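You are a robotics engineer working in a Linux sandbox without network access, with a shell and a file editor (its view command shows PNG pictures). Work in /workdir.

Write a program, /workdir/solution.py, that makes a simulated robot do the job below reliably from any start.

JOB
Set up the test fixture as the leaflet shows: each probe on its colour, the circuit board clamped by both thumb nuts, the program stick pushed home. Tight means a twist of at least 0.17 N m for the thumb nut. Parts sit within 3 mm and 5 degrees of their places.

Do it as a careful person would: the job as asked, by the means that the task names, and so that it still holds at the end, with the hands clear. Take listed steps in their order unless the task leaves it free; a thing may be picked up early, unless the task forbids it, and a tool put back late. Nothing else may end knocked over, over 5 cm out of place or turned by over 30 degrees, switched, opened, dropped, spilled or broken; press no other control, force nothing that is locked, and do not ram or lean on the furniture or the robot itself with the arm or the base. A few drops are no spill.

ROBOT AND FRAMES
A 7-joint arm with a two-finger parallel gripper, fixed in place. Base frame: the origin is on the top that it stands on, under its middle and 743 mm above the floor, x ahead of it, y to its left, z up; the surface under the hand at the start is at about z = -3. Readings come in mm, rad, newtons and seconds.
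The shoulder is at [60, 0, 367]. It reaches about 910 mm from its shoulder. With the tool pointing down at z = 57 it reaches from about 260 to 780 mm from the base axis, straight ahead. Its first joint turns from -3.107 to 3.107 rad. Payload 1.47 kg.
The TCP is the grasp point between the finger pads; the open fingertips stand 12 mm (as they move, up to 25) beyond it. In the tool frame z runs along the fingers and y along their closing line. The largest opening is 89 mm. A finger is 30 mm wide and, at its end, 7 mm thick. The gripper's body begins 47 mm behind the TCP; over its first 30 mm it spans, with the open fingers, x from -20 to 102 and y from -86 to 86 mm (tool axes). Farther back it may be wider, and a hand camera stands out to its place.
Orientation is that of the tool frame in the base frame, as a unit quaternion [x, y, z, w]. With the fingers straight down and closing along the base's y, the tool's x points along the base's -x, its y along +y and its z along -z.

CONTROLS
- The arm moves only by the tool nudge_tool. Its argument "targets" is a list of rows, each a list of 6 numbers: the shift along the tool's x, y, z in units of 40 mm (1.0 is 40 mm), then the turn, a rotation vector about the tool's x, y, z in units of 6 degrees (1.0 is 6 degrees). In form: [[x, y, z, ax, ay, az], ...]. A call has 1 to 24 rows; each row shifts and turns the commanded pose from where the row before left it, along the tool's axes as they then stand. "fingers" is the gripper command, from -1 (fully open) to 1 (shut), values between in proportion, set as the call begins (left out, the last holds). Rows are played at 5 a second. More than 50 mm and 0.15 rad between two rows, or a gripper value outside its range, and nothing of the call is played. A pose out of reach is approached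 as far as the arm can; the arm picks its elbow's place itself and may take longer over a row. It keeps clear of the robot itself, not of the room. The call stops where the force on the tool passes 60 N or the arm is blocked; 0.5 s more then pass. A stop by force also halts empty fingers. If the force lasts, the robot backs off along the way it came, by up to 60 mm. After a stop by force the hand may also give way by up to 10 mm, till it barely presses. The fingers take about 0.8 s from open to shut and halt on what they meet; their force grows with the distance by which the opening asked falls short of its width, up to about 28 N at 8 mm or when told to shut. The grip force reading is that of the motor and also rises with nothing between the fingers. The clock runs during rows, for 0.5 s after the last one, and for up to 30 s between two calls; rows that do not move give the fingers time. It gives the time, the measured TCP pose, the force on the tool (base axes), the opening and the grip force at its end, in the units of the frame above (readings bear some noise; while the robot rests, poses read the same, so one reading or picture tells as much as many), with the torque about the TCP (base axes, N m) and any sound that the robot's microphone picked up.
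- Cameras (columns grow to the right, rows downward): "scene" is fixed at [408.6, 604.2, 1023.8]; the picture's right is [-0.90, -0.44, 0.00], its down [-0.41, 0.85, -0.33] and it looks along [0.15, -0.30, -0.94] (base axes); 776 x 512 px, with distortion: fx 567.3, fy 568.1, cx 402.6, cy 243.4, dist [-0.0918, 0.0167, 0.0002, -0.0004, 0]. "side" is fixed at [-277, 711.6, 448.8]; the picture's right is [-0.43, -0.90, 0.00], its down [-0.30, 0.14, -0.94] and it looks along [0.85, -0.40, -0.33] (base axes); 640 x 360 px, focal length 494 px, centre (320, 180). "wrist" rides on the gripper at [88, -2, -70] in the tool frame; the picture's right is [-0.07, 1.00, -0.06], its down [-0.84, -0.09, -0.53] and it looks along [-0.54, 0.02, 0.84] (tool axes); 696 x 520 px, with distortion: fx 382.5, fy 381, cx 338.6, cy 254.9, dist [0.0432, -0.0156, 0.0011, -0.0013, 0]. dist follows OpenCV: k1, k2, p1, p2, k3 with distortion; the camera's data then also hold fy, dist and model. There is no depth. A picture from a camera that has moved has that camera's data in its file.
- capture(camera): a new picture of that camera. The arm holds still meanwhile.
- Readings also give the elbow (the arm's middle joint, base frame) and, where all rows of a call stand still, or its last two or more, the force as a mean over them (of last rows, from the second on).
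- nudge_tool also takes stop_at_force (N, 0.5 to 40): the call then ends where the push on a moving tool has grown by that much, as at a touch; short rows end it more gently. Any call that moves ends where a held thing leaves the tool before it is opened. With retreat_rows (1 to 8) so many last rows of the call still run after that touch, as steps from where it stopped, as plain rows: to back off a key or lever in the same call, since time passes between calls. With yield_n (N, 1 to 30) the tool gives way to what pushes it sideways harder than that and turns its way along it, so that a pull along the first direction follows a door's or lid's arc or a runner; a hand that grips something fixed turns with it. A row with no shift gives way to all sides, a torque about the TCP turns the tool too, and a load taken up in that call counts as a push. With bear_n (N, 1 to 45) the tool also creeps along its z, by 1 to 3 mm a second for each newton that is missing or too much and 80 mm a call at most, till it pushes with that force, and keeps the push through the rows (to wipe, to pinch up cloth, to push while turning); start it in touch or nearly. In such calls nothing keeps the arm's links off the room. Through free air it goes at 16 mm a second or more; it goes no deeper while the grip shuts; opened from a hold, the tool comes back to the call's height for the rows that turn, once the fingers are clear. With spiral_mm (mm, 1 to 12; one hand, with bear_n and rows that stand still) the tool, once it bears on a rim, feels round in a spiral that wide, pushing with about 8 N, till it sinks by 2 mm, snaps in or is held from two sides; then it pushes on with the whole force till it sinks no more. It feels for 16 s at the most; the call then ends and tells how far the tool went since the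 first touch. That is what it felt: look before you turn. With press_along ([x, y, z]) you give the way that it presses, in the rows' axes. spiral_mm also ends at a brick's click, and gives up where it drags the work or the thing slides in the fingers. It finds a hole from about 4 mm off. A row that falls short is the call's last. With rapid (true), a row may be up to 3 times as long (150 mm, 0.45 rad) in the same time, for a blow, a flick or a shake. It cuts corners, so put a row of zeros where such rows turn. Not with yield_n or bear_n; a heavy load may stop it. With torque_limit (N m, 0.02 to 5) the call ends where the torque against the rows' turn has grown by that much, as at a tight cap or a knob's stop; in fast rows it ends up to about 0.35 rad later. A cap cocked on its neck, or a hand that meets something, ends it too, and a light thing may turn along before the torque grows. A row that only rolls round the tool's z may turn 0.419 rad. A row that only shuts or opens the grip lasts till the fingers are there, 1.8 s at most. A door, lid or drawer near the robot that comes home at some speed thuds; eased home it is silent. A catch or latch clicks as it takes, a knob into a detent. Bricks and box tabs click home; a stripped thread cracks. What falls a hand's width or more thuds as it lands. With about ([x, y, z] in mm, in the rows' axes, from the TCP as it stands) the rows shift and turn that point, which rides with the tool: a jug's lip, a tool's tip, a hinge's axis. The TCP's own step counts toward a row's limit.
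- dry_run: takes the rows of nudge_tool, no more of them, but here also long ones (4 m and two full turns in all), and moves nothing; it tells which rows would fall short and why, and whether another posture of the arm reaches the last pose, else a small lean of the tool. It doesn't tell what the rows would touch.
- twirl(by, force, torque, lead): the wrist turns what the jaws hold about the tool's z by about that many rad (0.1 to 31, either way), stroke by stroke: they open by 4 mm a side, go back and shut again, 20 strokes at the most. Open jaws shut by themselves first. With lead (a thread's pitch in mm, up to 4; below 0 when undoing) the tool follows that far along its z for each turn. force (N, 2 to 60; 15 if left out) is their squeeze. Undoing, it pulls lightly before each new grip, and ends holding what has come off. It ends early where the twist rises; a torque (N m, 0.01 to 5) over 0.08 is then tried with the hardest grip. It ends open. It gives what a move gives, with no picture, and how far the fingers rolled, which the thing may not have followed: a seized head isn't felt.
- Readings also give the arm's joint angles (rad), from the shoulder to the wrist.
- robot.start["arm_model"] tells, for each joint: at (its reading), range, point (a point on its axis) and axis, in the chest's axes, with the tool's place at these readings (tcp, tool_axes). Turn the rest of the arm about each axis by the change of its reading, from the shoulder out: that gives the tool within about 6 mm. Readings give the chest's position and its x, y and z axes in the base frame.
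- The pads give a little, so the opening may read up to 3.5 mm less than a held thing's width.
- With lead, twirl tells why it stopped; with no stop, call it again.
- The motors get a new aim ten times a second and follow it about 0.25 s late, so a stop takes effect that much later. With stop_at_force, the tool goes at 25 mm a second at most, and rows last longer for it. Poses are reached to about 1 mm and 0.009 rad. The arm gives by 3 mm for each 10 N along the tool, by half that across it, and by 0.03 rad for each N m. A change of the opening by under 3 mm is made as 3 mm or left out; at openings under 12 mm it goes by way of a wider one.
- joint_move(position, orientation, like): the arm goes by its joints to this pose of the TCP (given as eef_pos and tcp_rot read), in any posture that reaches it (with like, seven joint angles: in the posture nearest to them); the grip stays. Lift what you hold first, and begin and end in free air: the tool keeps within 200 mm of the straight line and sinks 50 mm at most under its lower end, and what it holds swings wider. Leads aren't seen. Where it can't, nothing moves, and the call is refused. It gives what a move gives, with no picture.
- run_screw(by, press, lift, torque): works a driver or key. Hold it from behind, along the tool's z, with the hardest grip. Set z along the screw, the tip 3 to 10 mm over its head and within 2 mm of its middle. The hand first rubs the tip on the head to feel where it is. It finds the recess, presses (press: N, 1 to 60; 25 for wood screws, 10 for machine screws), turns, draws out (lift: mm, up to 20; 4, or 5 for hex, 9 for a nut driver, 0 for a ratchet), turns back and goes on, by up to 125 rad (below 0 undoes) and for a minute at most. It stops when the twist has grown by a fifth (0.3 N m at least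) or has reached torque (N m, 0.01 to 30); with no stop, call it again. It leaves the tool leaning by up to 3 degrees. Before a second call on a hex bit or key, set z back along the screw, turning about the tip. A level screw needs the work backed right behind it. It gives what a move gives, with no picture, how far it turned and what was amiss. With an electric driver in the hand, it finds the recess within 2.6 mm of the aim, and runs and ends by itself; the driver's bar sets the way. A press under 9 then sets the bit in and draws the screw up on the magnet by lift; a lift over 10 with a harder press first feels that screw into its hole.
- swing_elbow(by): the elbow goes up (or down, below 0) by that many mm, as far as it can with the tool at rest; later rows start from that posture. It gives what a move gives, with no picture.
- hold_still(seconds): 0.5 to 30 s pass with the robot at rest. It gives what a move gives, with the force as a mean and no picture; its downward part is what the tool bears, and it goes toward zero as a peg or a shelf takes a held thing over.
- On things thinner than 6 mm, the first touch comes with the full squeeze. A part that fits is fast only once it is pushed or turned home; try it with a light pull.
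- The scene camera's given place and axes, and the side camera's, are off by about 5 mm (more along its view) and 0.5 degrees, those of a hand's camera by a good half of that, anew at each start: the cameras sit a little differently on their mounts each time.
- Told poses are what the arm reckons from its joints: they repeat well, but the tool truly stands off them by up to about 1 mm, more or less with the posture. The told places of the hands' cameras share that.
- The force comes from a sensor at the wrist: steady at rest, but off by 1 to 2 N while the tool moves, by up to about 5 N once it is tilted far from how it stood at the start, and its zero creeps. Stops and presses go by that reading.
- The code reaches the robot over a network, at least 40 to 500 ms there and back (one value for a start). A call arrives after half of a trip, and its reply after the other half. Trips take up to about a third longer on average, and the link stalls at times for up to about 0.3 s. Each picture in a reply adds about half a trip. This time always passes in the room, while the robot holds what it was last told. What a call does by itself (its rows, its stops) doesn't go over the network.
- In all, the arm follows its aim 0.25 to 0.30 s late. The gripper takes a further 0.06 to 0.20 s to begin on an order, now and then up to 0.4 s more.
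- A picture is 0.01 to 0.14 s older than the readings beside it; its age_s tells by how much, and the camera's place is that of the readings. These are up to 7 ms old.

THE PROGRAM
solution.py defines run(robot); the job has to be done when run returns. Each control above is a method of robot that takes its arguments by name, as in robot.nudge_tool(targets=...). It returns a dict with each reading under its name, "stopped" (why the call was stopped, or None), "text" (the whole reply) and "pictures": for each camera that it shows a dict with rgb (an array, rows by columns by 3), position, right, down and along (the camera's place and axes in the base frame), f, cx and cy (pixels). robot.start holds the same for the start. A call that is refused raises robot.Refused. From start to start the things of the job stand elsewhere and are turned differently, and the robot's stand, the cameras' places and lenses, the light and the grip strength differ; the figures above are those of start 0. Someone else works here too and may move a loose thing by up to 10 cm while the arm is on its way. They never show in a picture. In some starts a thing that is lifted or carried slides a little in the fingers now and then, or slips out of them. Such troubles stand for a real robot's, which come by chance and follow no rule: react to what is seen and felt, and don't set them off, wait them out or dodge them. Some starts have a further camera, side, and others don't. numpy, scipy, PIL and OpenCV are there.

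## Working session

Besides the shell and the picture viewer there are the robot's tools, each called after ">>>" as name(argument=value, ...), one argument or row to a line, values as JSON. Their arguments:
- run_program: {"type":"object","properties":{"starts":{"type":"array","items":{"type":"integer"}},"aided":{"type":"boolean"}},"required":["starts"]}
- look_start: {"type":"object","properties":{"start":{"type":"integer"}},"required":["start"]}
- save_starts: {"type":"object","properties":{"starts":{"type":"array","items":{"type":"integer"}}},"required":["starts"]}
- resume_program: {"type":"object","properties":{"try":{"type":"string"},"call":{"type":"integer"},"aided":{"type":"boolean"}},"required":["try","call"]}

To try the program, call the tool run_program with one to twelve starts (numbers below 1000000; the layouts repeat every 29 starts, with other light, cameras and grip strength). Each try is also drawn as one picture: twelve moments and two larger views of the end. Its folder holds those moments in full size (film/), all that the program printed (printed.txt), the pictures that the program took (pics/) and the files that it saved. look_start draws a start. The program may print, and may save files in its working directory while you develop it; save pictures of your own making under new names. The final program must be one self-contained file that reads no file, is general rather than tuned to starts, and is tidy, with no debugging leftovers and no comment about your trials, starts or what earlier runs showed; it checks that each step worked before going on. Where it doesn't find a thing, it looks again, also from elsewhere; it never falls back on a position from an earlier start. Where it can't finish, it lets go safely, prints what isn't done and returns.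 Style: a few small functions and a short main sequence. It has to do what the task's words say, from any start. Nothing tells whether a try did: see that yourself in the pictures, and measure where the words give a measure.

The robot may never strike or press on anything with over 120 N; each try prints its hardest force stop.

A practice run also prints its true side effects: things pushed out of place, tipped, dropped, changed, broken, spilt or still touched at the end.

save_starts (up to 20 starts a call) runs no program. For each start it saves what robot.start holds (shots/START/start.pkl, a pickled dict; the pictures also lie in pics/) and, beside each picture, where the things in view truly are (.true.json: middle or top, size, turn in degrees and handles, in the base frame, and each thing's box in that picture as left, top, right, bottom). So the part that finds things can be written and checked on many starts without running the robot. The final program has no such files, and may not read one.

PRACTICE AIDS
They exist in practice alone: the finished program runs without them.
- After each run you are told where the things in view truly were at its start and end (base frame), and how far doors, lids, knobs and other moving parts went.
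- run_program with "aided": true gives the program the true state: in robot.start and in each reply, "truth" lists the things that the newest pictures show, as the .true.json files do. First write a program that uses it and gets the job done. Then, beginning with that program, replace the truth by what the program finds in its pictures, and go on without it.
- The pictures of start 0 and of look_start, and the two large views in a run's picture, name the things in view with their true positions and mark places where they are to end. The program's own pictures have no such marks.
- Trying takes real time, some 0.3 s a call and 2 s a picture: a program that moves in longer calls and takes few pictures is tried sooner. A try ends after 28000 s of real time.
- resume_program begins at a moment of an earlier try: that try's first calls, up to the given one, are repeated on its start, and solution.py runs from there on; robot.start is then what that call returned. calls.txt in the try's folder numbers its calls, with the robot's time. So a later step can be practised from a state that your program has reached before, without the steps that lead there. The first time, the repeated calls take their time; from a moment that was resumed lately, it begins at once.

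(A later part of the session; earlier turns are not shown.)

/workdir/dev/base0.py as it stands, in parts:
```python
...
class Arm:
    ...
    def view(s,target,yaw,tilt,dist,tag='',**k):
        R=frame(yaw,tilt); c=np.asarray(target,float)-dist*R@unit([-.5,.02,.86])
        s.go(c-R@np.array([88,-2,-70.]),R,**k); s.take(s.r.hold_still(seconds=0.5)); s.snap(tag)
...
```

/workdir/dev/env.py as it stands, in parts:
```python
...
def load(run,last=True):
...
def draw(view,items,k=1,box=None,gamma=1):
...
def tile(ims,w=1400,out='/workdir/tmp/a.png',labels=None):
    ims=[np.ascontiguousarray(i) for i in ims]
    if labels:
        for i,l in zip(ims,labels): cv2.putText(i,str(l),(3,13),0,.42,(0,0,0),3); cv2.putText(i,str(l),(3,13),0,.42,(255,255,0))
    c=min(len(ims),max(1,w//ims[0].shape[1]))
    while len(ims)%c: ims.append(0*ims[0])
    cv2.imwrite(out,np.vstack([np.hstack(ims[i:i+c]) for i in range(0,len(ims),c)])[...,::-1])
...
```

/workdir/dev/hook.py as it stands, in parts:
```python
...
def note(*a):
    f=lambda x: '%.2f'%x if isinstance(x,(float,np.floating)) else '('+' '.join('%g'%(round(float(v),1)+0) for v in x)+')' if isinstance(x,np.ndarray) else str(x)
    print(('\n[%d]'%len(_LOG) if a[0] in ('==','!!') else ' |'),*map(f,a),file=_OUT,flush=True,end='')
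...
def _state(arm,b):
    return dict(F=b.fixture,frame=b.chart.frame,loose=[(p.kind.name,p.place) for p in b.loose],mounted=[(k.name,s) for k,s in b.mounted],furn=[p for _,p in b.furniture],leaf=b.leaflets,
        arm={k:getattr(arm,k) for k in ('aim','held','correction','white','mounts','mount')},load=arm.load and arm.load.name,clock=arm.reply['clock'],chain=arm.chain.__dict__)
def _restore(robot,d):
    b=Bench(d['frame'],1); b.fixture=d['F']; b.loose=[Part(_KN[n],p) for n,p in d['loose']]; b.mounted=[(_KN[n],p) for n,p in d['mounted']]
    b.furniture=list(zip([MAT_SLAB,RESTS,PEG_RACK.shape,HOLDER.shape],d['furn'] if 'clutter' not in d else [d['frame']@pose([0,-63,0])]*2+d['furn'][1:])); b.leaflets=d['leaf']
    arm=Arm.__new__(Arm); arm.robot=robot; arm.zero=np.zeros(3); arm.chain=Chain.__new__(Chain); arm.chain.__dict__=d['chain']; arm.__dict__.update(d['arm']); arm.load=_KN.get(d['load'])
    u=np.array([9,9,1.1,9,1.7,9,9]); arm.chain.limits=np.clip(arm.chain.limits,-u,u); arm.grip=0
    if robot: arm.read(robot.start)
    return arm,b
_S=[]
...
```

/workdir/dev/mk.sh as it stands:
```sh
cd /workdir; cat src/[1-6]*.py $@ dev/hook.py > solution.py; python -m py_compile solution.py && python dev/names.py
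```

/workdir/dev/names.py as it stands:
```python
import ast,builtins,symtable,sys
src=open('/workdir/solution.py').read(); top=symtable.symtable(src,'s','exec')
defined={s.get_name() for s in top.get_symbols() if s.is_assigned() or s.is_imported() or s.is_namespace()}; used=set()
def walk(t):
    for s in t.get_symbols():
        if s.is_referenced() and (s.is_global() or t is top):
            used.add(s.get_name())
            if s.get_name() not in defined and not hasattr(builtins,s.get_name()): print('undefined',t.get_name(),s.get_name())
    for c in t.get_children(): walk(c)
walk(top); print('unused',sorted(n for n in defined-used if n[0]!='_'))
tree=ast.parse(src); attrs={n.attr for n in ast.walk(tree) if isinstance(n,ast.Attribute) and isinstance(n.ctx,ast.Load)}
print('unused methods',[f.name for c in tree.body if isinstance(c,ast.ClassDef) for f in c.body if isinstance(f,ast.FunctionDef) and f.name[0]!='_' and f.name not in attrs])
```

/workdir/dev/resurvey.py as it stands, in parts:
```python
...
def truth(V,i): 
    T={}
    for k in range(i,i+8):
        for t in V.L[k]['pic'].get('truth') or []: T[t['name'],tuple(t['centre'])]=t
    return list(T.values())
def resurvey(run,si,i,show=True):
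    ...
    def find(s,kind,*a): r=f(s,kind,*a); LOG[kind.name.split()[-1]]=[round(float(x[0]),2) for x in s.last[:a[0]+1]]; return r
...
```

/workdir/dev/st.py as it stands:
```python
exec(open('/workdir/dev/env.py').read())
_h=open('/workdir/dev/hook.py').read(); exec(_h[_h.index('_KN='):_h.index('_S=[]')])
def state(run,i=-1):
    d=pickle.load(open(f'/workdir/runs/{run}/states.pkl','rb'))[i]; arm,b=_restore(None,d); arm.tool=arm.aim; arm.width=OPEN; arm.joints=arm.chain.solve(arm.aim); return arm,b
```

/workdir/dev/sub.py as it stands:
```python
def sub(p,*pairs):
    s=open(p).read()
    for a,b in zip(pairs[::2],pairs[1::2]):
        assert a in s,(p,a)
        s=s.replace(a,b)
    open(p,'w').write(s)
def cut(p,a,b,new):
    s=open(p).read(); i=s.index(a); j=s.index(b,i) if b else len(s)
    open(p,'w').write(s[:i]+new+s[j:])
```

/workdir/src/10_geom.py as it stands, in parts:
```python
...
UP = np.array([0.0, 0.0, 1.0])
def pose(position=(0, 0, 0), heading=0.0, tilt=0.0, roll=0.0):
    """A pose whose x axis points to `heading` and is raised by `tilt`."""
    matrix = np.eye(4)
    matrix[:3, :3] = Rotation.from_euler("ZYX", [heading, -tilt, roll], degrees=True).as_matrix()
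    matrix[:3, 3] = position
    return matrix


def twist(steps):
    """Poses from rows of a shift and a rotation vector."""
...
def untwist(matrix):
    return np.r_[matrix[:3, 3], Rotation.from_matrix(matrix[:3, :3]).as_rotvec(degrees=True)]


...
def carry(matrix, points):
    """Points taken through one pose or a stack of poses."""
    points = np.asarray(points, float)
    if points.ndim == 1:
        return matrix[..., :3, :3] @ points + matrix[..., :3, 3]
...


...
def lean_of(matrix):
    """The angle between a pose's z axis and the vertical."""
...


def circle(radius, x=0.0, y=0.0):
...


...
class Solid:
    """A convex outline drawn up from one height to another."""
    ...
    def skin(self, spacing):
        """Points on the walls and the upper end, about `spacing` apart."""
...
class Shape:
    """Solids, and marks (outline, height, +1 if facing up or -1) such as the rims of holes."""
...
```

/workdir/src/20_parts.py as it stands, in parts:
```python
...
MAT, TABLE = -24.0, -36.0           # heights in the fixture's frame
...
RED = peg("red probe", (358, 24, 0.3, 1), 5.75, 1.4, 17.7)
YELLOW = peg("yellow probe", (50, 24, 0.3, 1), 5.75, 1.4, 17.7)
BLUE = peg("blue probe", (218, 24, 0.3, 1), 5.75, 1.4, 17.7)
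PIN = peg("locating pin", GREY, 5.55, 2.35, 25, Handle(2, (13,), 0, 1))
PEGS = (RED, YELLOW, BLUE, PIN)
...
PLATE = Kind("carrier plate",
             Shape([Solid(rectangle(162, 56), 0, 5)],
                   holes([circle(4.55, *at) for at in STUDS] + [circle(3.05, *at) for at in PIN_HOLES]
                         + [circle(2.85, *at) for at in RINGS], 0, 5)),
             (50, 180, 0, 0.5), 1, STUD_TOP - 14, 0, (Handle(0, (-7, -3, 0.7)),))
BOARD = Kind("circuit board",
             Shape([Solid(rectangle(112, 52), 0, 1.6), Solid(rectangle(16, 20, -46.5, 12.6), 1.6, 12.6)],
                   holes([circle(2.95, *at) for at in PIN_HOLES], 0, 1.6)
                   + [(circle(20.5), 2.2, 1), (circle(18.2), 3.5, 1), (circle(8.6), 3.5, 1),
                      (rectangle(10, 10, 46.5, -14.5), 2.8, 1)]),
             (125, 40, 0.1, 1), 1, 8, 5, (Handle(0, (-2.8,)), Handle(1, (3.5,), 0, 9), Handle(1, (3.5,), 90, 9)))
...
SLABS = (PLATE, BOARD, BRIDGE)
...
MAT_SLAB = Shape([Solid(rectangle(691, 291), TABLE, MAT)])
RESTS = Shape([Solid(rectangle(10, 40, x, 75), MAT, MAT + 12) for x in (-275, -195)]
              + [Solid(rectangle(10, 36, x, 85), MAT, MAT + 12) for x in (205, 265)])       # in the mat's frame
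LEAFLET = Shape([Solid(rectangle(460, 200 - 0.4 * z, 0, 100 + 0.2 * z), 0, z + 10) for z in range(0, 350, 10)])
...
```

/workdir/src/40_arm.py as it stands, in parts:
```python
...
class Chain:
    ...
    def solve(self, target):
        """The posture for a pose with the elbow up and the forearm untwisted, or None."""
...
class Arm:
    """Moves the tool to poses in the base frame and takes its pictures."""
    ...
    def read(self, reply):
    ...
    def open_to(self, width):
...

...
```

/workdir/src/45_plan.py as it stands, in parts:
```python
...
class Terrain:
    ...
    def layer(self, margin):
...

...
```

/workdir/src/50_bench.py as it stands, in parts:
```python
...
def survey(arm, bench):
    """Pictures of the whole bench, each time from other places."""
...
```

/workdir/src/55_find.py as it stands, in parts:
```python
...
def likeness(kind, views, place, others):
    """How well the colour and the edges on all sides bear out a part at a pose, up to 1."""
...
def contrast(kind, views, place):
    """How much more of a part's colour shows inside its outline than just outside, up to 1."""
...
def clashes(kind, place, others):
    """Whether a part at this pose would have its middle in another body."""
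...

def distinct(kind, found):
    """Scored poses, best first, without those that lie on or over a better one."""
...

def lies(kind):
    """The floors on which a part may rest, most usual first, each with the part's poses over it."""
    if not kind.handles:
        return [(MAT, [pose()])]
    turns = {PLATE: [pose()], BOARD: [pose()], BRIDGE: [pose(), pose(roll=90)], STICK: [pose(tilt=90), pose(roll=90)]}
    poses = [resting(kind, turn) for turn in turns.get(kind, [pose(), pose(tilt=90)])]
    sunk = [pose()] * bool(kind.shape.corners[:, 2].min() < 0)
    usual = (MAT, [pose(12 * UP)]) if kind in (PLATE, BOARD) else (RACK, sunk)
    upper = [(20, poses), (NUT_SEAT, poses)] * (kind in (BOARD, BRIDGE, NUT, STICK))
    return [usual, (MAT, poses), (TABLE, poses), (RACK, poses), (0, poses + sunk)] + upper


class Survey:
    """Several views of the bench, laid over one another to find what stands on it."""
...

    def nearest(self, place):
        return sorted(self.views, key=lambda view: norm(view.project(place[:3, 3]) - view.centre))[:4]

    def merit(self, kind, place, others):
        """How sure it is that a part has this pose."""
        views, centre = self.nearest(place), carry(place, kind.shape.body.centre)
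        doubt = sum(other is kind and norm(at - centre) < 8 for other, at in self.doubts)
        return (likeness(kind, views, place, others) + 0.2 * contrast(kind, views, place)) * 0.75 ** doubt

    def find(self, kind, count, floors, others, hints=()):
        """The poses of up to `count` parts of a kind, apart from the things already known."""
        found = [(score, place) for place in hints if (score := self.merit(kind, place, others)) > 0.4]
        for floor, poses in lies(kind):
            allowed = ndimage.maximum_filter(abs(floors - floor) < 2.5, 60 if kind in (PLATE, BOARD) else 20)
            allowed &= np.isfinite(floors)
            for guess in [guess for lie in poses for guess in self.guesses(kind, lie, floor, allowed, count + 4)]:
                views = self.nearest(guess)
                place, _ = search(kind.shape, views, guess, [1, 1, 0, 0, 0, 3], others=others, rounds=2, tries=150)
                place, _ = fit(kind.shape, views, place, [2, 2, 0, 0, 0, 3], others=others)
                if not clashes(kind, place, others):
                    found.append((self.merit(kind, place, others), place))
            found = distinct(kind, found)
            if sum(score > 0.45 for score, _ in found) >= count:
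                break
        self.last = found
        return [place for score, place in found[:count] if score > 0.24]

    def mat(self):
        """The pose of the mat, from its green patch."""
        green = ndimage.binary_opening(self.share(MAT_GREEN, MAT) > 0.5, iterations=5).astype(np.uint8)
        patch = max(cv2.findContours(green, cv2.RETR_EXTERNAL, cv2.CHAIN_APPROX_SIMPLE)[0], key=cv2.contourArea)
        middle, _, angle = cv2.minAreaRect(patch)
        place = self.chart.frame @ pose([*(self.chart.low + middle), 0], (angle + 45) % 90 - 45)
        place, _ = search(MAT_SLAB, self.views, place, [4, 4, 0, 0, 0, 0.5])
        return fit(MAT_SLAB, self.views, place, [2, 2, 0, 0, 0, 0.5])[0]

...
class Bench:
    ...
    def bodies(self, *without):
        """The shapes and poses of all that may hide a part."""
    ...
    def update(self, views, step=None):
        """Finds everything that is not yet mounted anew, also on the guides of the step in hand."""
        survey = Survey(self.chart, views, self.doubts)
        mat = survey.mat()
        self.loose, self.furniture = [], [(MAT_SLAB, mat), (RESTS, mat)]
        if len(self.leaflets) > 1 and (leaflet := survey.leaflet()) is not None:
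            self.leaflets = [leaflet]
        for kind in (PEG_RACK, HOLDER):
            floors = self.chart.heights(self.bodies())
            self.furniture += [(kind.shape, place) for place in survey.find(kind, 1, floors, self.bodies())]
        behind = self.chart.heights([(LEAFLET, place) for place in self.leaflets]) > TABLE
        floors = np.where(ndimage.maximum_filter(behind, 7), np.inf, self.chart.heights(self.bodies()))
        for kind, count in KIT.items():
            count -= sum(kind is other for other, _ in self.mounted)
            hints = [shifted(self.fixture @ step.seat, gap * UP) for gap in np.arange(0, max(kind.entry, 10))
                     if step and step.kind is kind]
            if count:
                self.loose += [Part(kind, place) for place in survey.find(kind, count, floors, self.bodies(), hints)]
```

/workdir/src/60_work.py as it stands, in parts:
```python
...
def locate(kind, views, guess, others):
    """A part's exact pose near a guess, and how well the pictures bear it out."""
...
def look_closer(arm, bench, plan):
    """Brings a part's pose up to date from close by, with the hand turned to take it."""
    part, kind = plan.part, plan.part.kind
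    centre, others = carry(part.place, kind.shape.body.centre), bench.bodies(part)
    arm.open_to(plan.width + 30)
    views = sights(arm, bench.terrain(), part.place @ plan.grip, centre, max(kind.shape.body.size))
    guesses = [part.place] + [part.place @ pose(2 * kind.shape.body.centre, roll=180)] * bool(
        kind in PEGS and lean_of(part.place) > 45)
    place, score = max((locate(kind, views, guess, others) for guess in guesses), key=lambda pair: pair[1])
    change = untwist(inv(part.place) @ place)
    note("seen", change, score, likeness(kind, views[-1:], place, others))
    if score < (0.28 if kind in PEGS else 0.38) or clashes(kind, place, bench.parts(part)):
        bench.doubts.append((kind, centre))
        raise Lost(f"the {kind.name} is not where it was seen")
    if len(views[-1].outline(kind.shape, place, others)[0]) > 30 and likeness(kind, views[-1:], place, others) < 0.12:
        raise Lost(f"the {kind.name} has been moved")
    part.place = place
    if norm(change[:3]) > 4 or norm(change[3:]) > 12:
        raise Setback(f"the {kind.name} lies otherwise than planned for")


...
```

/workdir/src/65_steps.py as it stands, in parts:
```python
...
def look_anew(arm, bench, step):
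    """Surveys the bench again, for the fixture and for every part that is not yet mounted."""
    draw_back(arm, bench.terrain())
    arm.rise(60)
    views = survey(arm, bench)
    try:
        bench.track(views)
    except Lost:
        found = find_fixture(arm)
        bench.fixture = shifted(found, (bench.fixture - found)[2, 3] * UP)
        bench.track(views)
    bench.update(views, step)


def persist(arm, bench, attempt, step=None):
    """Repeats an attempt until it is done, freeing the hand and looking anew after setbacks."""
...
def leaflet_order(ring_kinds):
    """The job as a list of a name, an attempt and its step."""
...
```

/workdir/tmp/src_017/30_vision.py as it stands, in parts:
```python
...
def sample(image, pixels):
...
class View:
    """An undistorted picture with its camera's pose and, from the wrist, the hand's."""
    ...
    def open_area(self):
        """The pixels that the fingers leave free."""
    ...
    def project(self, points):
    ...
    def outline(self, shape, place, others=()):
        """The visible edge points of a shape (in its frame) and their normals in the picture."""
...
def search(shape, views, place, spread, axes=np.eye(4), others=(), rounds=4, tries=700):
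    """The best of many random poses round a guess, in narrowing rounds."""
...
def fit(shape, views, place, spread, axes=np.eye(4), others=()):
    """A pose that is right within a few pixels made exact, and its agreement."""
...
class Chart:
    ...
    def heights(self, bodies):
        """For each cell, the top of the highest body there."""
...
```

View /workdir/tmp/a.png

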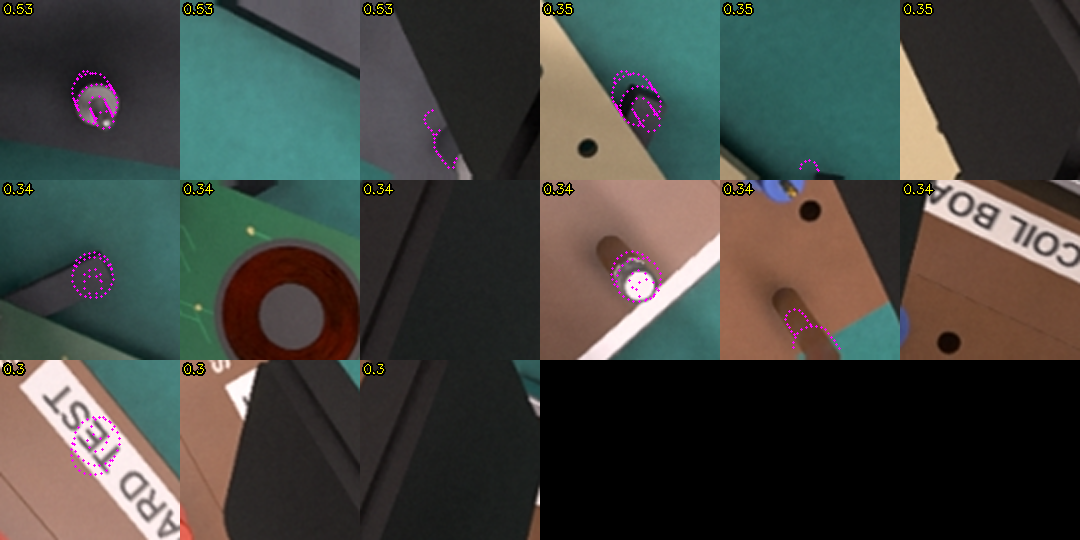

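```bash
cd /workdir && cat > tmp/t.py <<'E'
exec(open('/workdir/dev/resurvey.py').read().split("if __name__")[0])
arm,b=state('016_start9',7); V=load('016_start9'); vs=V[59:67]
for v in vs: v.eye=v.told@arm.correction
t=[t for t in truth(V,59) if 'pin' in t['name'] and t['tilt']][0]; print(t)
S=Survey(b.chart,vs,[]); best=[]
for h in range(0,360,15):
    pl=pose(t['centre'],h,90)@pose(-6.6*UP); views=S.nearest(pl)
    pl,_=search(PIN.shape,views,pl,[1,1,0,0,0,5]); pl,_=fit(PIN.shape,views,pl,[2,2,0,0,0,3]); best.append((likeness(PIN,views,pl,[]),contrast(PIN,views,pl),h,pl))
best.sort(key=lambda x:-x[0]); print([np.round(x[:3],2) for x in best[:5]]); pl=best[0][3]
ims=[draw(v,it,4,30) for v in S.nearest(pl)[:2] for it in ([(PIN.shape,pl)],[(Shape([Solid(circle(.1),0,.1)]),pl)])]
cov=sum(b.chart.layer(v,v.smooth,MAT)[1] for v in vs); c=cv2.applyColorMap((cov*50).astype(np.uint8),cv2.COLORMAP_VIRIDIS)[::-1,:,::-1]
cv2.imwrite('tmp/a.png',np.hstack(ims+[cv2.resize(c,(430,240))])[...,::-1]); print(np.bincount(cov[60:350,85:775].ravel())/290/690)
E
python tmp/t.py
```

```text
{'name': 'locating pin', 'centre': [553.0, -71.0, 17.0], 'size': [12.0, 12.0, 39.0], 'yaw': -10.0, 'tilt': 90, 'foot_top_z': [11.0, 24.0]}
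[array([  0.21,   0.58, 240.  ]), array([  0.21,   0.58, 270.  ]), array([  0.21,   0.59, 255.  ]), array([ 0.15,  0.18, 90.  ]), array([  0.15,   0.18, 105.  ])]Traceback (most recent call last):
  File "/workdir/tmp/t.py", line 10, in <module>
    ims=[draw(v,it,4,30) for v in S.nearest(pl)[:2] for it in ([(PIN.shape,pl)],[(Shape([Solid(circle(.1),0,.1)]),pl)])]
         ~~~~^^^^^^^^^^^
  File "<string>", line 26, in draw
  File "/workdir/src/30_vision.py", line 96, in outline
    points, tangents = shape.edges(carry(inv(place), self.eye[:3, 3]))
                       ~~~~~~~~~~~^^^^^^^^^^^^^^^^^^^^^^^^^^^^^^^^^^^^
  File "/workdir/src/10_geom.py", line 156, in edges
    points, tangents = (np.vstack(side) for side in zip(*pieces))
    ^^^^^^^^^^^^^^^^
  File "/workdir/src/10_geom.py", line 156, in <genexpr>
    points, tangents = (np.vstack(side) for side in zip(*pieces))
                        ~~~~~~~~~^^^^^^
    return _nx.concatenate(arrs, 0, dtype=dtype, casting=casting)
           ~~~~~~~~~~~~~~~^^^^^^^^^^^^^^^^^^^^^^^^^^^^^^^^^^^^^^^
ValueError: all the input array dimensions except for the concatenation axis must match exactly, but along dimension 1, the array at index 0 has size 3 and the array at index 1 has size 0
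```

View /workdir/tmp/a.png

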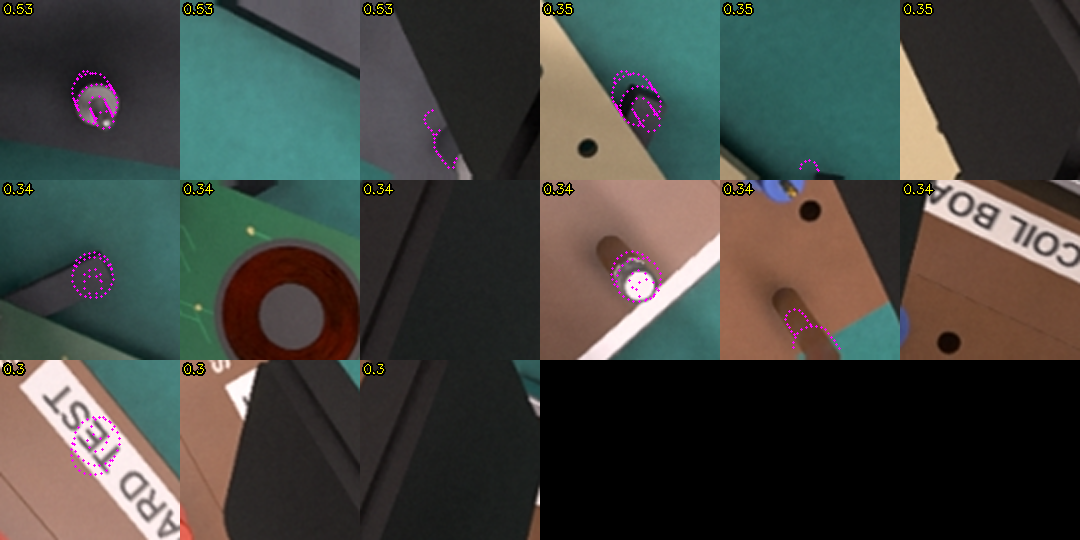

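```bash
cd /workdir && sed -i 's/Solid(circle(.1),0,.1)/Solid(circle(.1),0,.5)/' tmp/t.py && python tmp/t.py | tail -1
```

```text
[0.   0.15 0.46 0.33 0.05 0.01]
```

View /workdir/tmp/a.png

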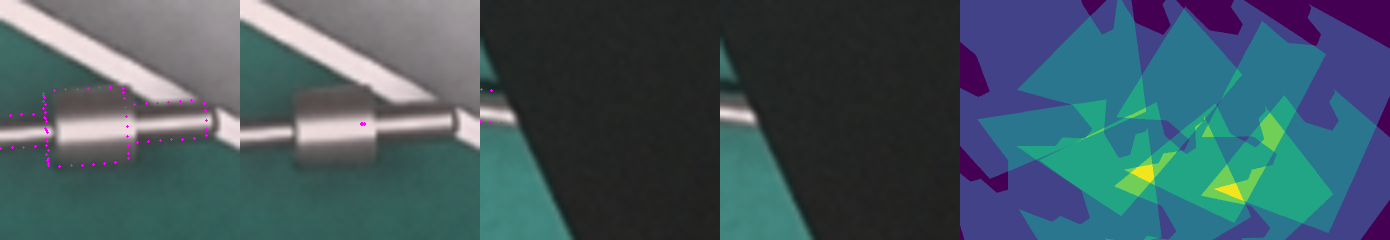

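```bash
cd /workdir && cat > tmp/t.py <<'E'
exec(open('/workdir/dev/resurvey.py').read().split("if __name__")[0])
arm,b=state('016_start9',7); V=load('016_start9'); vs=V[59:67]
for v in vs: v.eye=v.told@arm.correction
for k in range(59,67): print([t['centre']+[t['yaw']] for t in V.L[k]['pic']['truth'] if 'pin' in t['name'] and t['tilt']],end=' ')
t=[t for t in truth(V,59) if 'pin' in t['name'] and t['tilt']][0]
S=Survey(b.chart,vs,[]); print()
for nv in (1,4):
  for h in (255,75):
    pl=pose(t['centre'],h,90)@pose(-6.6*UP); views=S.nearest(pl)[:nv]
    pl,s=search(PIN.shape,views,pl,[2,2,1,0,0,8],tries=4000,rounds=5); l=likeness(PIN,views,pl,[]); p2,s2=fit(PIN.shape,views,pl,[2,2,0,0,0,3])
    print(nv,h,round(s,2),round(l,2),carry(inv(b.fixture),pl[:3,3]),round(s2,2),round(likeness(PIN,views,p2,[]),2),carry(inv(b.fixture),p2[:3,3]),[(v.n,len(v.outline(PIN.shape,p2)[0])) for v in views])
v=views[0]; px=v.project(carry(p2,PIN.shape.body.centre+0.8*(PIN.shape.body.skin(2)-PIN.shape.body.centre))); c=sample(v.smooth,px[None]); print(v.white,np.percentile(cv2.cvtColor(c,cv2.COLOR_RGB2HSV)[0],[10,50,90],axis=0))
E
python tmp/t.py
```

```text
[[553.0, -71.0, 17.0, -10.0]] [[553.0, -71.0, 17.0, -10.0]] [[553.0, -71.0, 17.0, -10.0]] [[553.0, -71.0, 17.0, -10.0]] [[553.0, -71.0, 17.0, -10.0]] [[553.0, -71.0, 17.0, -10.0]] [[553.0, -71.0, 17.0, -10.0]] [[553.0, -71.0, 17.0, -10.0]] 
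1 255 0.27 0.27 [ -67.15 -204.21  -15.93] 0.27 0.26 [ -67.11 -204.5   -15.93] [(63, 82)]
1 75 0.2 0.16 [ -56.92 -200.55  -23.9 ] 0.19 0.16 [ -56.92 -200.38  -23.9 ] [(63, 83)]
4 255 0.29 0.28 [ -67.65 -202.98  -16.64] 0.28 0.28 [ -67.75 -203.16  -16.64] [(63, 81), (62, 14), (64, 95), (66, 0)]
4 75 0.21 0.18 [ -57.33 -197.67  -17.16] 0.21 0.19 [ -57.36 -198.13  -17.16] [(63, 84), (62, 16), (64, 91), (66, 0)]
[1.06 1.   1.02] [[ 16.68   0.03  80.17]
 [ 25.42   0.04 104.01]
 [154.31   0.09 212.16]]
```

```bash
cd /workdir && cat > tmp/t.py <<'E'
exec(open('/workdir/dev/resurvey.py').read().split("if __name__")[0])
arm,b=state('016_start9',7); V=load('016_start9'); views=V[87:89]
for v in views: v.eye=v.told@arm.correction
t=[t for t in truth(V,59) if 'pin' in t['name'] and t['tilt']][0]
ims=[]
for h in (75,255):
    pl=pose(t['centre'],h,90)@pose(-6.6*UP)
    pl,s=search(PIN.shape,views,pl,[2,2,2,4,4,8],tries=6000,rounds=6); p2,s2=fit(PIN.shape,views,pl,[2,2,1,2,2,3])
    print(h,round(s,2),round(s2,2),round(likeness(PIN,views,p2,[]),2),round(contrast(PIN,views,p2),2),carry(inv(b.fixture),p2[:3,3]),lean_of(p2))
v=V[64]; v.eye=v.told@arm.correction
tile([draw(v,[(PIN.shape,p2)],2.5,90) for v in views+[v]],1400)
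print([ (t['name'],t['size']) for t in truth(V,59) if 'p' in t['name']])
E
python tmp/t.py
```

```text
75 0.14 0.13 0.02 0 [ -58.85 -198.81  -20.41] 87.21933685046216
255 0.16 0.16 0.07 0 [ -70.4  -202.36  -22.42] 86.88873865436315
[('red probe', [12.0, 12.0, 31.0]), ('yellow probe', [12.0, 12.0, 31.0]), ('blue probe', [12.0, 12.0, 31.0]), ('blue probe', [12.0, 12.0, 31.0]), ('red probe', [12.0, 12.0, 31.0]), ('yellow probe', [12.0, 12.0, 31.0]), ('locating pin', [12.0, 12.0, 39.0]), ('locating pin', [12.0, 12.0, 39.0]), ('spacer sleeve', [18.0, 18.0, 14.0]), ('spacer sleeve', [18.0, 18.0, 14.0]), ('carrier plate', [162.0, 56.0, 5.0]), ('clamp bridge', [162.0, 24.0, 26.0]), ('program stick', [20.0, 12.0, 43.0])]
```

View /workdir/tmp/a.png

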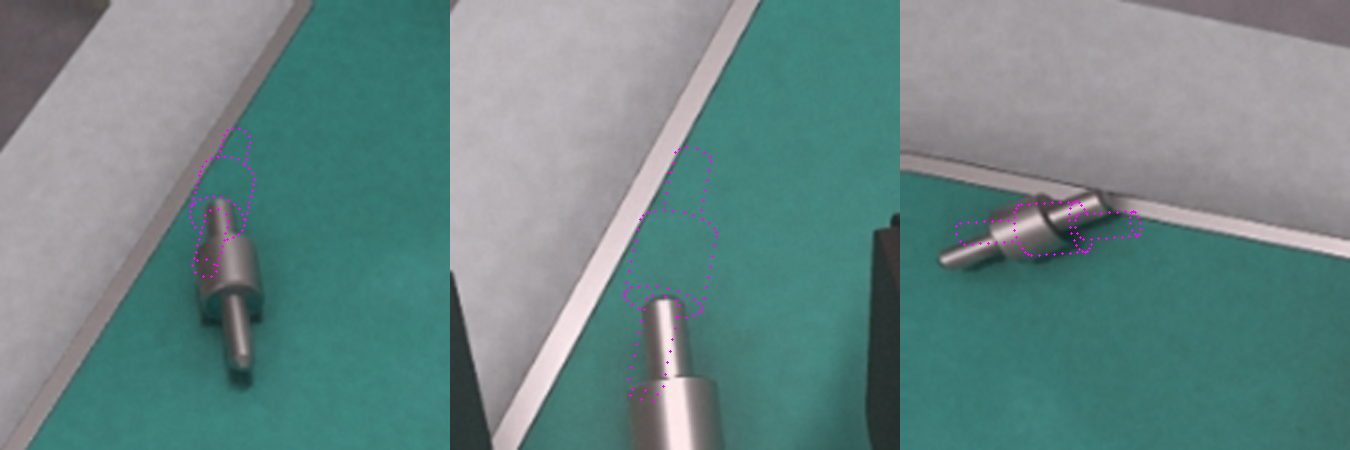

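```bash
cd /workdir && cat > tmp/t.py <<'E'
exec(open('/workdir/dev/resurvey.py').read().split("if __name__")[0])
arm,b=state('016_start9',7); V=load('016_start9'); sets=[V[87:89],V[63:65]]
mk=lambda c,h,r1,lo,r2,top: Shape([Solid(circle(c),0,h),Solid(circle(r1),lo,0),Solid(circle(r2),h,top)])
ims=[]
for views in sets:
    for v in views: v.eye=v.told@arm.correction
    t=[t for t in views[0].log['pic']['truth'] if 'pin' in t['name'] and t['tilt']][0]
    R=[]
    for h in range(0,360,15):
        pl=pose(t['centre'],h,90)@pose(-7*UP); pl,s=search(PIN.shape,views,pl,[1.5,1.5,1,2,2,6],tries=1500,rounds=5); R.append((s,h,pl))
    R.sort(key=lambda x:-x[0]); print([(round(s,2),h) for s,h,_ in R[:6]]); pl=R[0][2]
    ims+=[draw(v,[(PIN.shape,pl)],k,int(175/k)) for v,k in zip(views,(2.5,1.25) if views is sets[0] else (3.5,3.5))]
    p=np.array([5.55,11.5,2.75,-11.7,2.35,25.]); best=0
    for it in range(3):
        for i in range(6):
            c=[]
            for d in np.array([-1.5,-1,-.5,0,.5,1,1.5])*(1 if i%2 else .3):
                q=p.copy(); q[i]+=d; a,s=fit(mk(*q),views,pl,[1,1,1,2,2,3]); c.append((s,q,a))
            best,p,pl=max(c,key=lambda x:x[0])
    print(round(best,2),p,carry(inv(b.fixture),pl[:3,3]),lean_of(pl))
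tile(ims,1400)
E
python tmp/t.py
```

```text
[(np.float64(0.39), 255), (np.float64(0.38), 270), (np.float64(0.38), 240), (np.float64(0.29), 90), (np.float64(0.29), 75), (np.float64(0.29), 285)]
0.44 [  5.4  11.    2.3 -10.7   2.2  27. ] [ -48.36 -193.26  -17.24] 98.81871067998165
[(np.float64(0.3), 255), (np.float64(0.3), 240), (np.float64(0.3), 270), (np.float64(0.29), 285), (np.float64(0.23), 75), (np.float64(0.23), 90)]
0.37 [  5.4  11.    2.  -12.7   1.3  26. ] [ -67.77 -202.95  -16.4 ] 91.81396508412863
```

View /workdir/tmp/a.png

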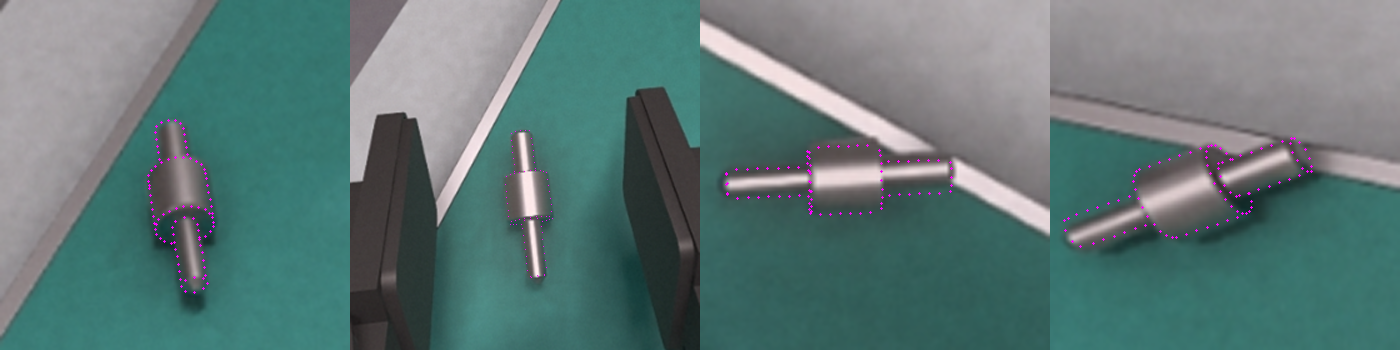

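```bash
cd /workdir && cat > tmp/t.py <<'E'
exec(open('/workdir/dev/resurvey.py').read().split("if __name__")[0])
K=float(sys.argv[1])
def tones(self):
    t=16*np.sqrt(self.smooth+4); m=t.mean(2,keepdims=True); return m+K*(t-m)
View.tones=cached_property(tones); View.tones.__set_name__(View,'tones')
arm,b=state('016_start9',7); V=load('016_start9'); vs=V[59:67]; old=V[10:18]
for v in vs+old: v.eye=v.told@arm.correction
b.loose=[p for p in b.loose if p.kind is not PIN]
S=Survey(b.chart,vs,[]); O=Survey(b.chart,old,[]); m=S.mat(); b.furniture[:2]=[(MAT_SLAB,m),(RESTS,m)]
behind = b.chart.heights([(LEAFLET, place) for place in b.leaflets]) > TABLE
floors = np.where(ndimage.maximum_filter(behind, 7), np.inf, b.chart.heights(b.bodies()))
S.find(PIN,2,floors,b.bodies())
for n,(sc,pl) in enumerate(S.last):
    p=untwist(inv(b.fixture)@pl)[:3]
    if n<5 or norm(p-[-65,-202,-18])<20: print(K,n,round(sc,2),p,round(lean_of(pl)),round(likeness(PIN,S.nearest(pl),pl,b.bodies()),2),'before',round(O.merit(PIN,pl,b.bodies()),2))
E
export OMP_NUM_THREADS=1 OPENBLAS_NUM_THREADS=1; python tmp/t.py 1 > tmp/o1.txt & python tmp/t.py 2.2 > tmp/o2.txt; wait; cat tmp/o1.txt tmp/o2.txt
```

```text
1.0 0 0.53 [-257.91 -120.49  -10.03] 0 0.53 before 0.51
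1.0 1 0.35 [-267.48   -5.56  -12.33] 0 0.27 before 0.0
1.0 2 0.34 [266.4    5.91 -12.33] 0 0.23 before 0.18
1.0 3 0.34 [-74.8    0.43  11.67] 0 0.29 before 0.01
1.0 4 0.3 [  0.73 -53.64  -0.03] 0 0.22 before 0.05
1.0 7 0.27 [ -57.37 -197.12  -18.48] 90 0.17 before 0.0
2.2 0 0.53 [-257.9  -120.49  -10.03] 0 0.53 before 0.51
2.2 1 0.41 [-75.02   0.64  11.67] 0 0.36 before 0.01
2.2 2 0.38 [266.47   5.97 -12.33] 0 0.27 before 0.19
2.2 3 0.36 [-267.57   -5.5   -12.33] 0 0.28 before 0.0
2.2 4 0.32 [ -57.29 -197.32  -18.48] 90 0.22 before 0.0
```

```bash
cd /workdir && cat > tmp/t.py <<'E'
exec(open('/workdir/dev/st.py').read())
V=load('016_start9'); d=V.L[63]
print([(w,round(View(d['pic'],d['correction'],d['mount'],w).open_area.mean(),2)) for w in (0,10,30,60,88.8)])
for run,i in (('016_start9',59),('017_start8',10),('017_start26',10),('017_start22',83)):
  V=load(run); arm,b=state(run,0)
  for w in (0,88.8):
    vs=[View(d['pic'],d['correction'],d['mount'],w) for d in V.L[i:i+8]]
    cov=sum(b.chart.layer(v,v.smooth,MAT)[1] for v in vs); print(run,w,np.bincount(cov[35:375,55:805].ravel())/340/750)
E
python tmp/t.py
```

```text
[(0, np.float64(0.78)), (10, np.float64(0.76)), (30, np.float64(0.74)), (60, np.float64(0.74)), (88.8, np.float64(0.79))]
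016_start9 0 [0.01 0.27 0.44 0.24 0.03 0.  ]
016_start9 88.8 [0.   0.21 0.47 0.27 0.04 0.01]
017_start8 0 [0.01 0.1  0.34 0.28 0.24 0.04]
017_start8 88.8 [0.   0.09 0.32 0.29 0.24 0.05 0.  ]
017_start26 0 [0.02 0.13 0.38 0.34 0.12 0.02]
017_start26 88.8 [0.   0.09 0.39 0.29 0.2  0.03 0.  ]
017_start22 0 [0.02 0.18 0.36 0.36 0.08 0.  ]
017_start22 88.8 [0.01 0.12 0.34 0.34 0.18 0.01]
```

```bash
cd /workdir && python - <<'E'
import sys; sys.path.insert(0,'dev')
from sub import *
sub('src/20_parts.py','5.55, 2.35, 25, Handle','5.55, 2.35, 26, Handle')
cut('src/55_find.py','    def nearest(','    def merit','''    def nearest(self, place):
        """The views that show a place best."""
        def rank(view):
            pixel = view.project(place[None, :3, 3])
            return sample(view.open_area, pixel)[0] == 0, norm(pixel - view.centre)

        return sorted(self.views, key=rank)[:4]

''')
cut('src/55_find.py','    def find(','    def mat(','''    def find(self, kind, count, floors, others, hints=()):
        """The poses of up to `count` parts of a kind, apart from the things already known."""
        found = distinct(kind, [(score, place) for place in hints if (score := self.merit(kind, place, others)) > 0.4])
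        for floor, poses in lies(kind):
            if sum(score > 0.48 for score, _ in found) >= count:
                break
            allowed = ndimage.maximum_filter(abs(floors - floor) < 2.5, 60 if kind in (PLATE, BOARD) else 20)
            guesses = [guess for lie in poses
                       for guess in self.guesses(kind, lie, floor, allowed & np.isfinite(floors), count + 4)]
            for guess in [way for guess in guesses for way in ways_round(kind, guess)]:
                views, sag = self.nearest(guess), 1.0 * (lean_of(guess) > 45)
                place, _ = search(kind.shape, views, guess, [1, 1, sag, 0, 0, 3], others=others, rounds=2, tries=200)
                place, _ = fit(kind.shape, views, place, [2, 2, sag, 2 * sag, 2 * sag, 3], others=others)
                if not clashes(kind, place, others):
                    found.append((self.merit(kind, place, others), place))
            found = distinct(kind, found)
        self.last = found
        return [place for score, place in found[:count] if score > 0.24]

''')
sub('src/55_find.py','def lies(kind):','''def ways_round(kind, place):
    """A pose and, for a small part that lies on its side, also the same end for end."""
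    unsure = kind not in SLABS and not kind.reversible and lean_of(place) > 45
    return [place] + [place @ pose(2 * kind.shape.body.centre, roll=180)] * bool(unsure)


def lies(kind):''',
'''        self.loose, self.furniture = [], [(MAT_SLAB, mat), (RESTS, mat)]''',
'''        before = self.furniture + [(part.kind.shape, part.place) for part in self.loose]
        self.loose, self.furniture = [], [(MAT_SLAB, mat), (RESTS, mat)]''',
'''            floors = self.chart.heights(self.bodies())
            self.furniture += [(kind.shape, place) for place in survey.find(kind, 1, floors, self.bodies())]''',
'''            floors, hints = self.chart.heights(self.bodies()), [place for shape, place in before if shape is kind.shape]
            self.furniture += [(kind.shape, place) for place in survey.find(kind, 1, floors, self.bodies(), hints)]''',
'''                     if step and step.kind is kind]''','''                     if step and step.kind is kind] + [place for shape, place in before if shape is kind.shape]''')
cut('src/60_work.py','    guesses = [part.place] +','    change = untwist(inv(part.place)','''    place, score = max((locate(kind, views, guess, others) for guess in ways_round(kind, part.place)),
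                       key=lambda pair: pair[1])
''')
sub('src/65_steps.py','    views = survey(arm, bench)\n    try:','    views = survey(arm, bench) + survey(arm, bench)\n    try:')
E
cat > dev/drop.py <<'E'

# ---- deliberate drops
_RNG=np.random.default_rng(_SEED)
_sw=Arm.swing; _cnt={}
def _drop(arm):
    note("!!","DROP",arm.load.name,arm.tool[:3,3]); _DROPS[arm.load.name]-=1; _cnt.clear()
    arm.open_to(arm.grip+5); arm.robot.hold_still(seconds=1); arm.open_to(0)
def _swing(arm,target,joints):
    if arm.load and _DROPS.get(arm.load.name,0)>0:
        left=_cnt.setdefault('left',_RNG.uniform(*_SPAN)); d=norm((target-arm.tool)[:3,3])
        if d>left:
            mid=arm.tool@twist(untwist(inv(arm.tool)@target)*left/d); q=arm.chain.solve(mid)
            if q is not None: _sw(arm,mid,q)
            _drop(arm)
        _cnt['left']=left-d
    return _sw(arm,target,joints)
Arm.swing=_swing
_lower=lower
def lower(arm,*a):
    if _DROPS.get(arm.load.name,0)>0: _drop(arm)
    return _lower(arm,*a)
_la=look_anew; _n=[0]
def look_anew(arm,bench,step):
    _S.append(_state(arm,bench)); _n[0]+=1
    if _n[0]>_LOOKS: raise SystemExit
    note("anew",len(_S)-1); _la(arm,bench,step)
    note("found",*[untwist(inv(bench.fixture)@p.place) for p in bench.loose if step and p.kind is step.kind])
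E
cat > dev/resume.py <<'E'

def run(robot):
    arm,bench=_restore(robot,_pk.load(open(f'/workdir/runs/{_FROM}/states.pkl','rb'))[_STATE])
    todo=leaflet_order([RED,YELLOW,BLUE]*2)[_FIRST:_LAST]
    try:
        while todo and persist(arm,bench,*todo[0][1:]): todo.pop(0)
    except SystemExit: pass
    print([t[0] for t in todo])
E
cat > dev/callno.py <<'E'
import pickle,sys
r=sys.argv[1]; S=pickle.load(open(f'/workdir/runs/{r}/states.pkl','rb')); C=[l.split() for l in open(f'/workdir/runs/{r}/calls.txt') if l[0].isdigit()]
print([(i,len(s['mounted']),next((c[0] for c in C if abs(float(c[1])-s['clock'])<.06),None)) for i,s in enumerate(S)])
E
python dev/callno.py 017_start33; sh dev/mk.sh; python dev/resurvey.py 016_start9 7 59
```

```text
[(0, 0, '51'), (1, 0, '109'), (2, 1, '150'), (3, 2, '190'), (4, 3, '226'), (5, 4, '268'), (6, 5, '309'), (7, 6, '352'), (8, 7, '390'), (9, 8, '431'), (10, 9, '483'), (11, 10, '523'), (12, 11, '560'), (13, 12, '598'), (14, 13, '644'), (15, 14, '709'), (16, 15, '774'), (17, 15, '802')]
unused []
unused methods []
016_start9 59 t 16 bad [('locating pin', 118.2, 0, 0)] {'rack': [0.72], 'holder': [0.61], 'plate': [0.88], 'board': [0.8], 'bridge': [0.79], 'stick': [0.78], 'nut': [0.8, 0.75], 'sleeve': [0.96, 0.5], 'pin': [0.52, 0.39, 0.38]}
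```

```bash
cd /workdir && sh dev/mk.sh && rm -rf tmp/src_018 && cp -r src tmp/src_018 && cat > dev/lg.py <<'E'
import sys,re,glob
# brief log: only steps with something unusual
for r in [d for a in sys.argv[1:] for d in sorted(glob.glob(f'/workdir/runs/{a}'))]:
    print('##',r.split('/')[-1]); seen={}
    L=open(f'{r}/log.txt').read().split('\n')
    for i,l in enumerate(L):
        P=l.split(' | '); keep=[]
        for p in P[1:]:
            v=[float(x) for x in re.findall(r'-?\d+\.?\d*',p)]; w=p.split()[0]; odd=True
            if w in('seen','inspect'): odd=max(map(abs,v[:3]))>2 or max(map(abs,v[3:6]))>8 or v[6]<.40
            elif w=='grip': odd=max(map(abs,v[1:4]))>5
            elif w=='hold': odd=v[13]>v[6]+.06 or v[13]<.3; p='hold %.2f>%.2f'%(v[6],v[13])+str(v[7:13]).replace(',','')
            elif w=='fixture': odd=max(map(abs,v[:4]))>1.5 or v[4]<.45
            elif w=='place': odd='inf' in p or v[0]>8
            elif w in('press','down'): odd=v[5]>9
            elif w=='weight': odd=v[0]<-3.5
            elif w=='nut': odd=max(map(abs,v[:2]))>3 or v[3]<.35
            elif w=='home': odd=max(map(abs,v[:3]))>2
            elif w=='pull': odd=v[3]>-5
            elif w=='refused': odd=False
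            elif w=='twirl': odd=v[0] not in (19.2,14.38); p='tw'+p.split()[1]+('T' if 'twist at the wrist' in p else ' '.join(p.split()[2:]))
            if odd: keep.append(p)
        if keep or '!!' in l or (i+1<len(L) and '!!' in L[i+1]):
            k=re.sub(r'[-\d.]+','',' '.join([P[0]]+keep)); seen[k]=seen.get(k,0)+1
            if seen[k]<3: print(' | '.join([P[0]]+keep)[:400])
E
```

```text
unused []
unused methods []
```

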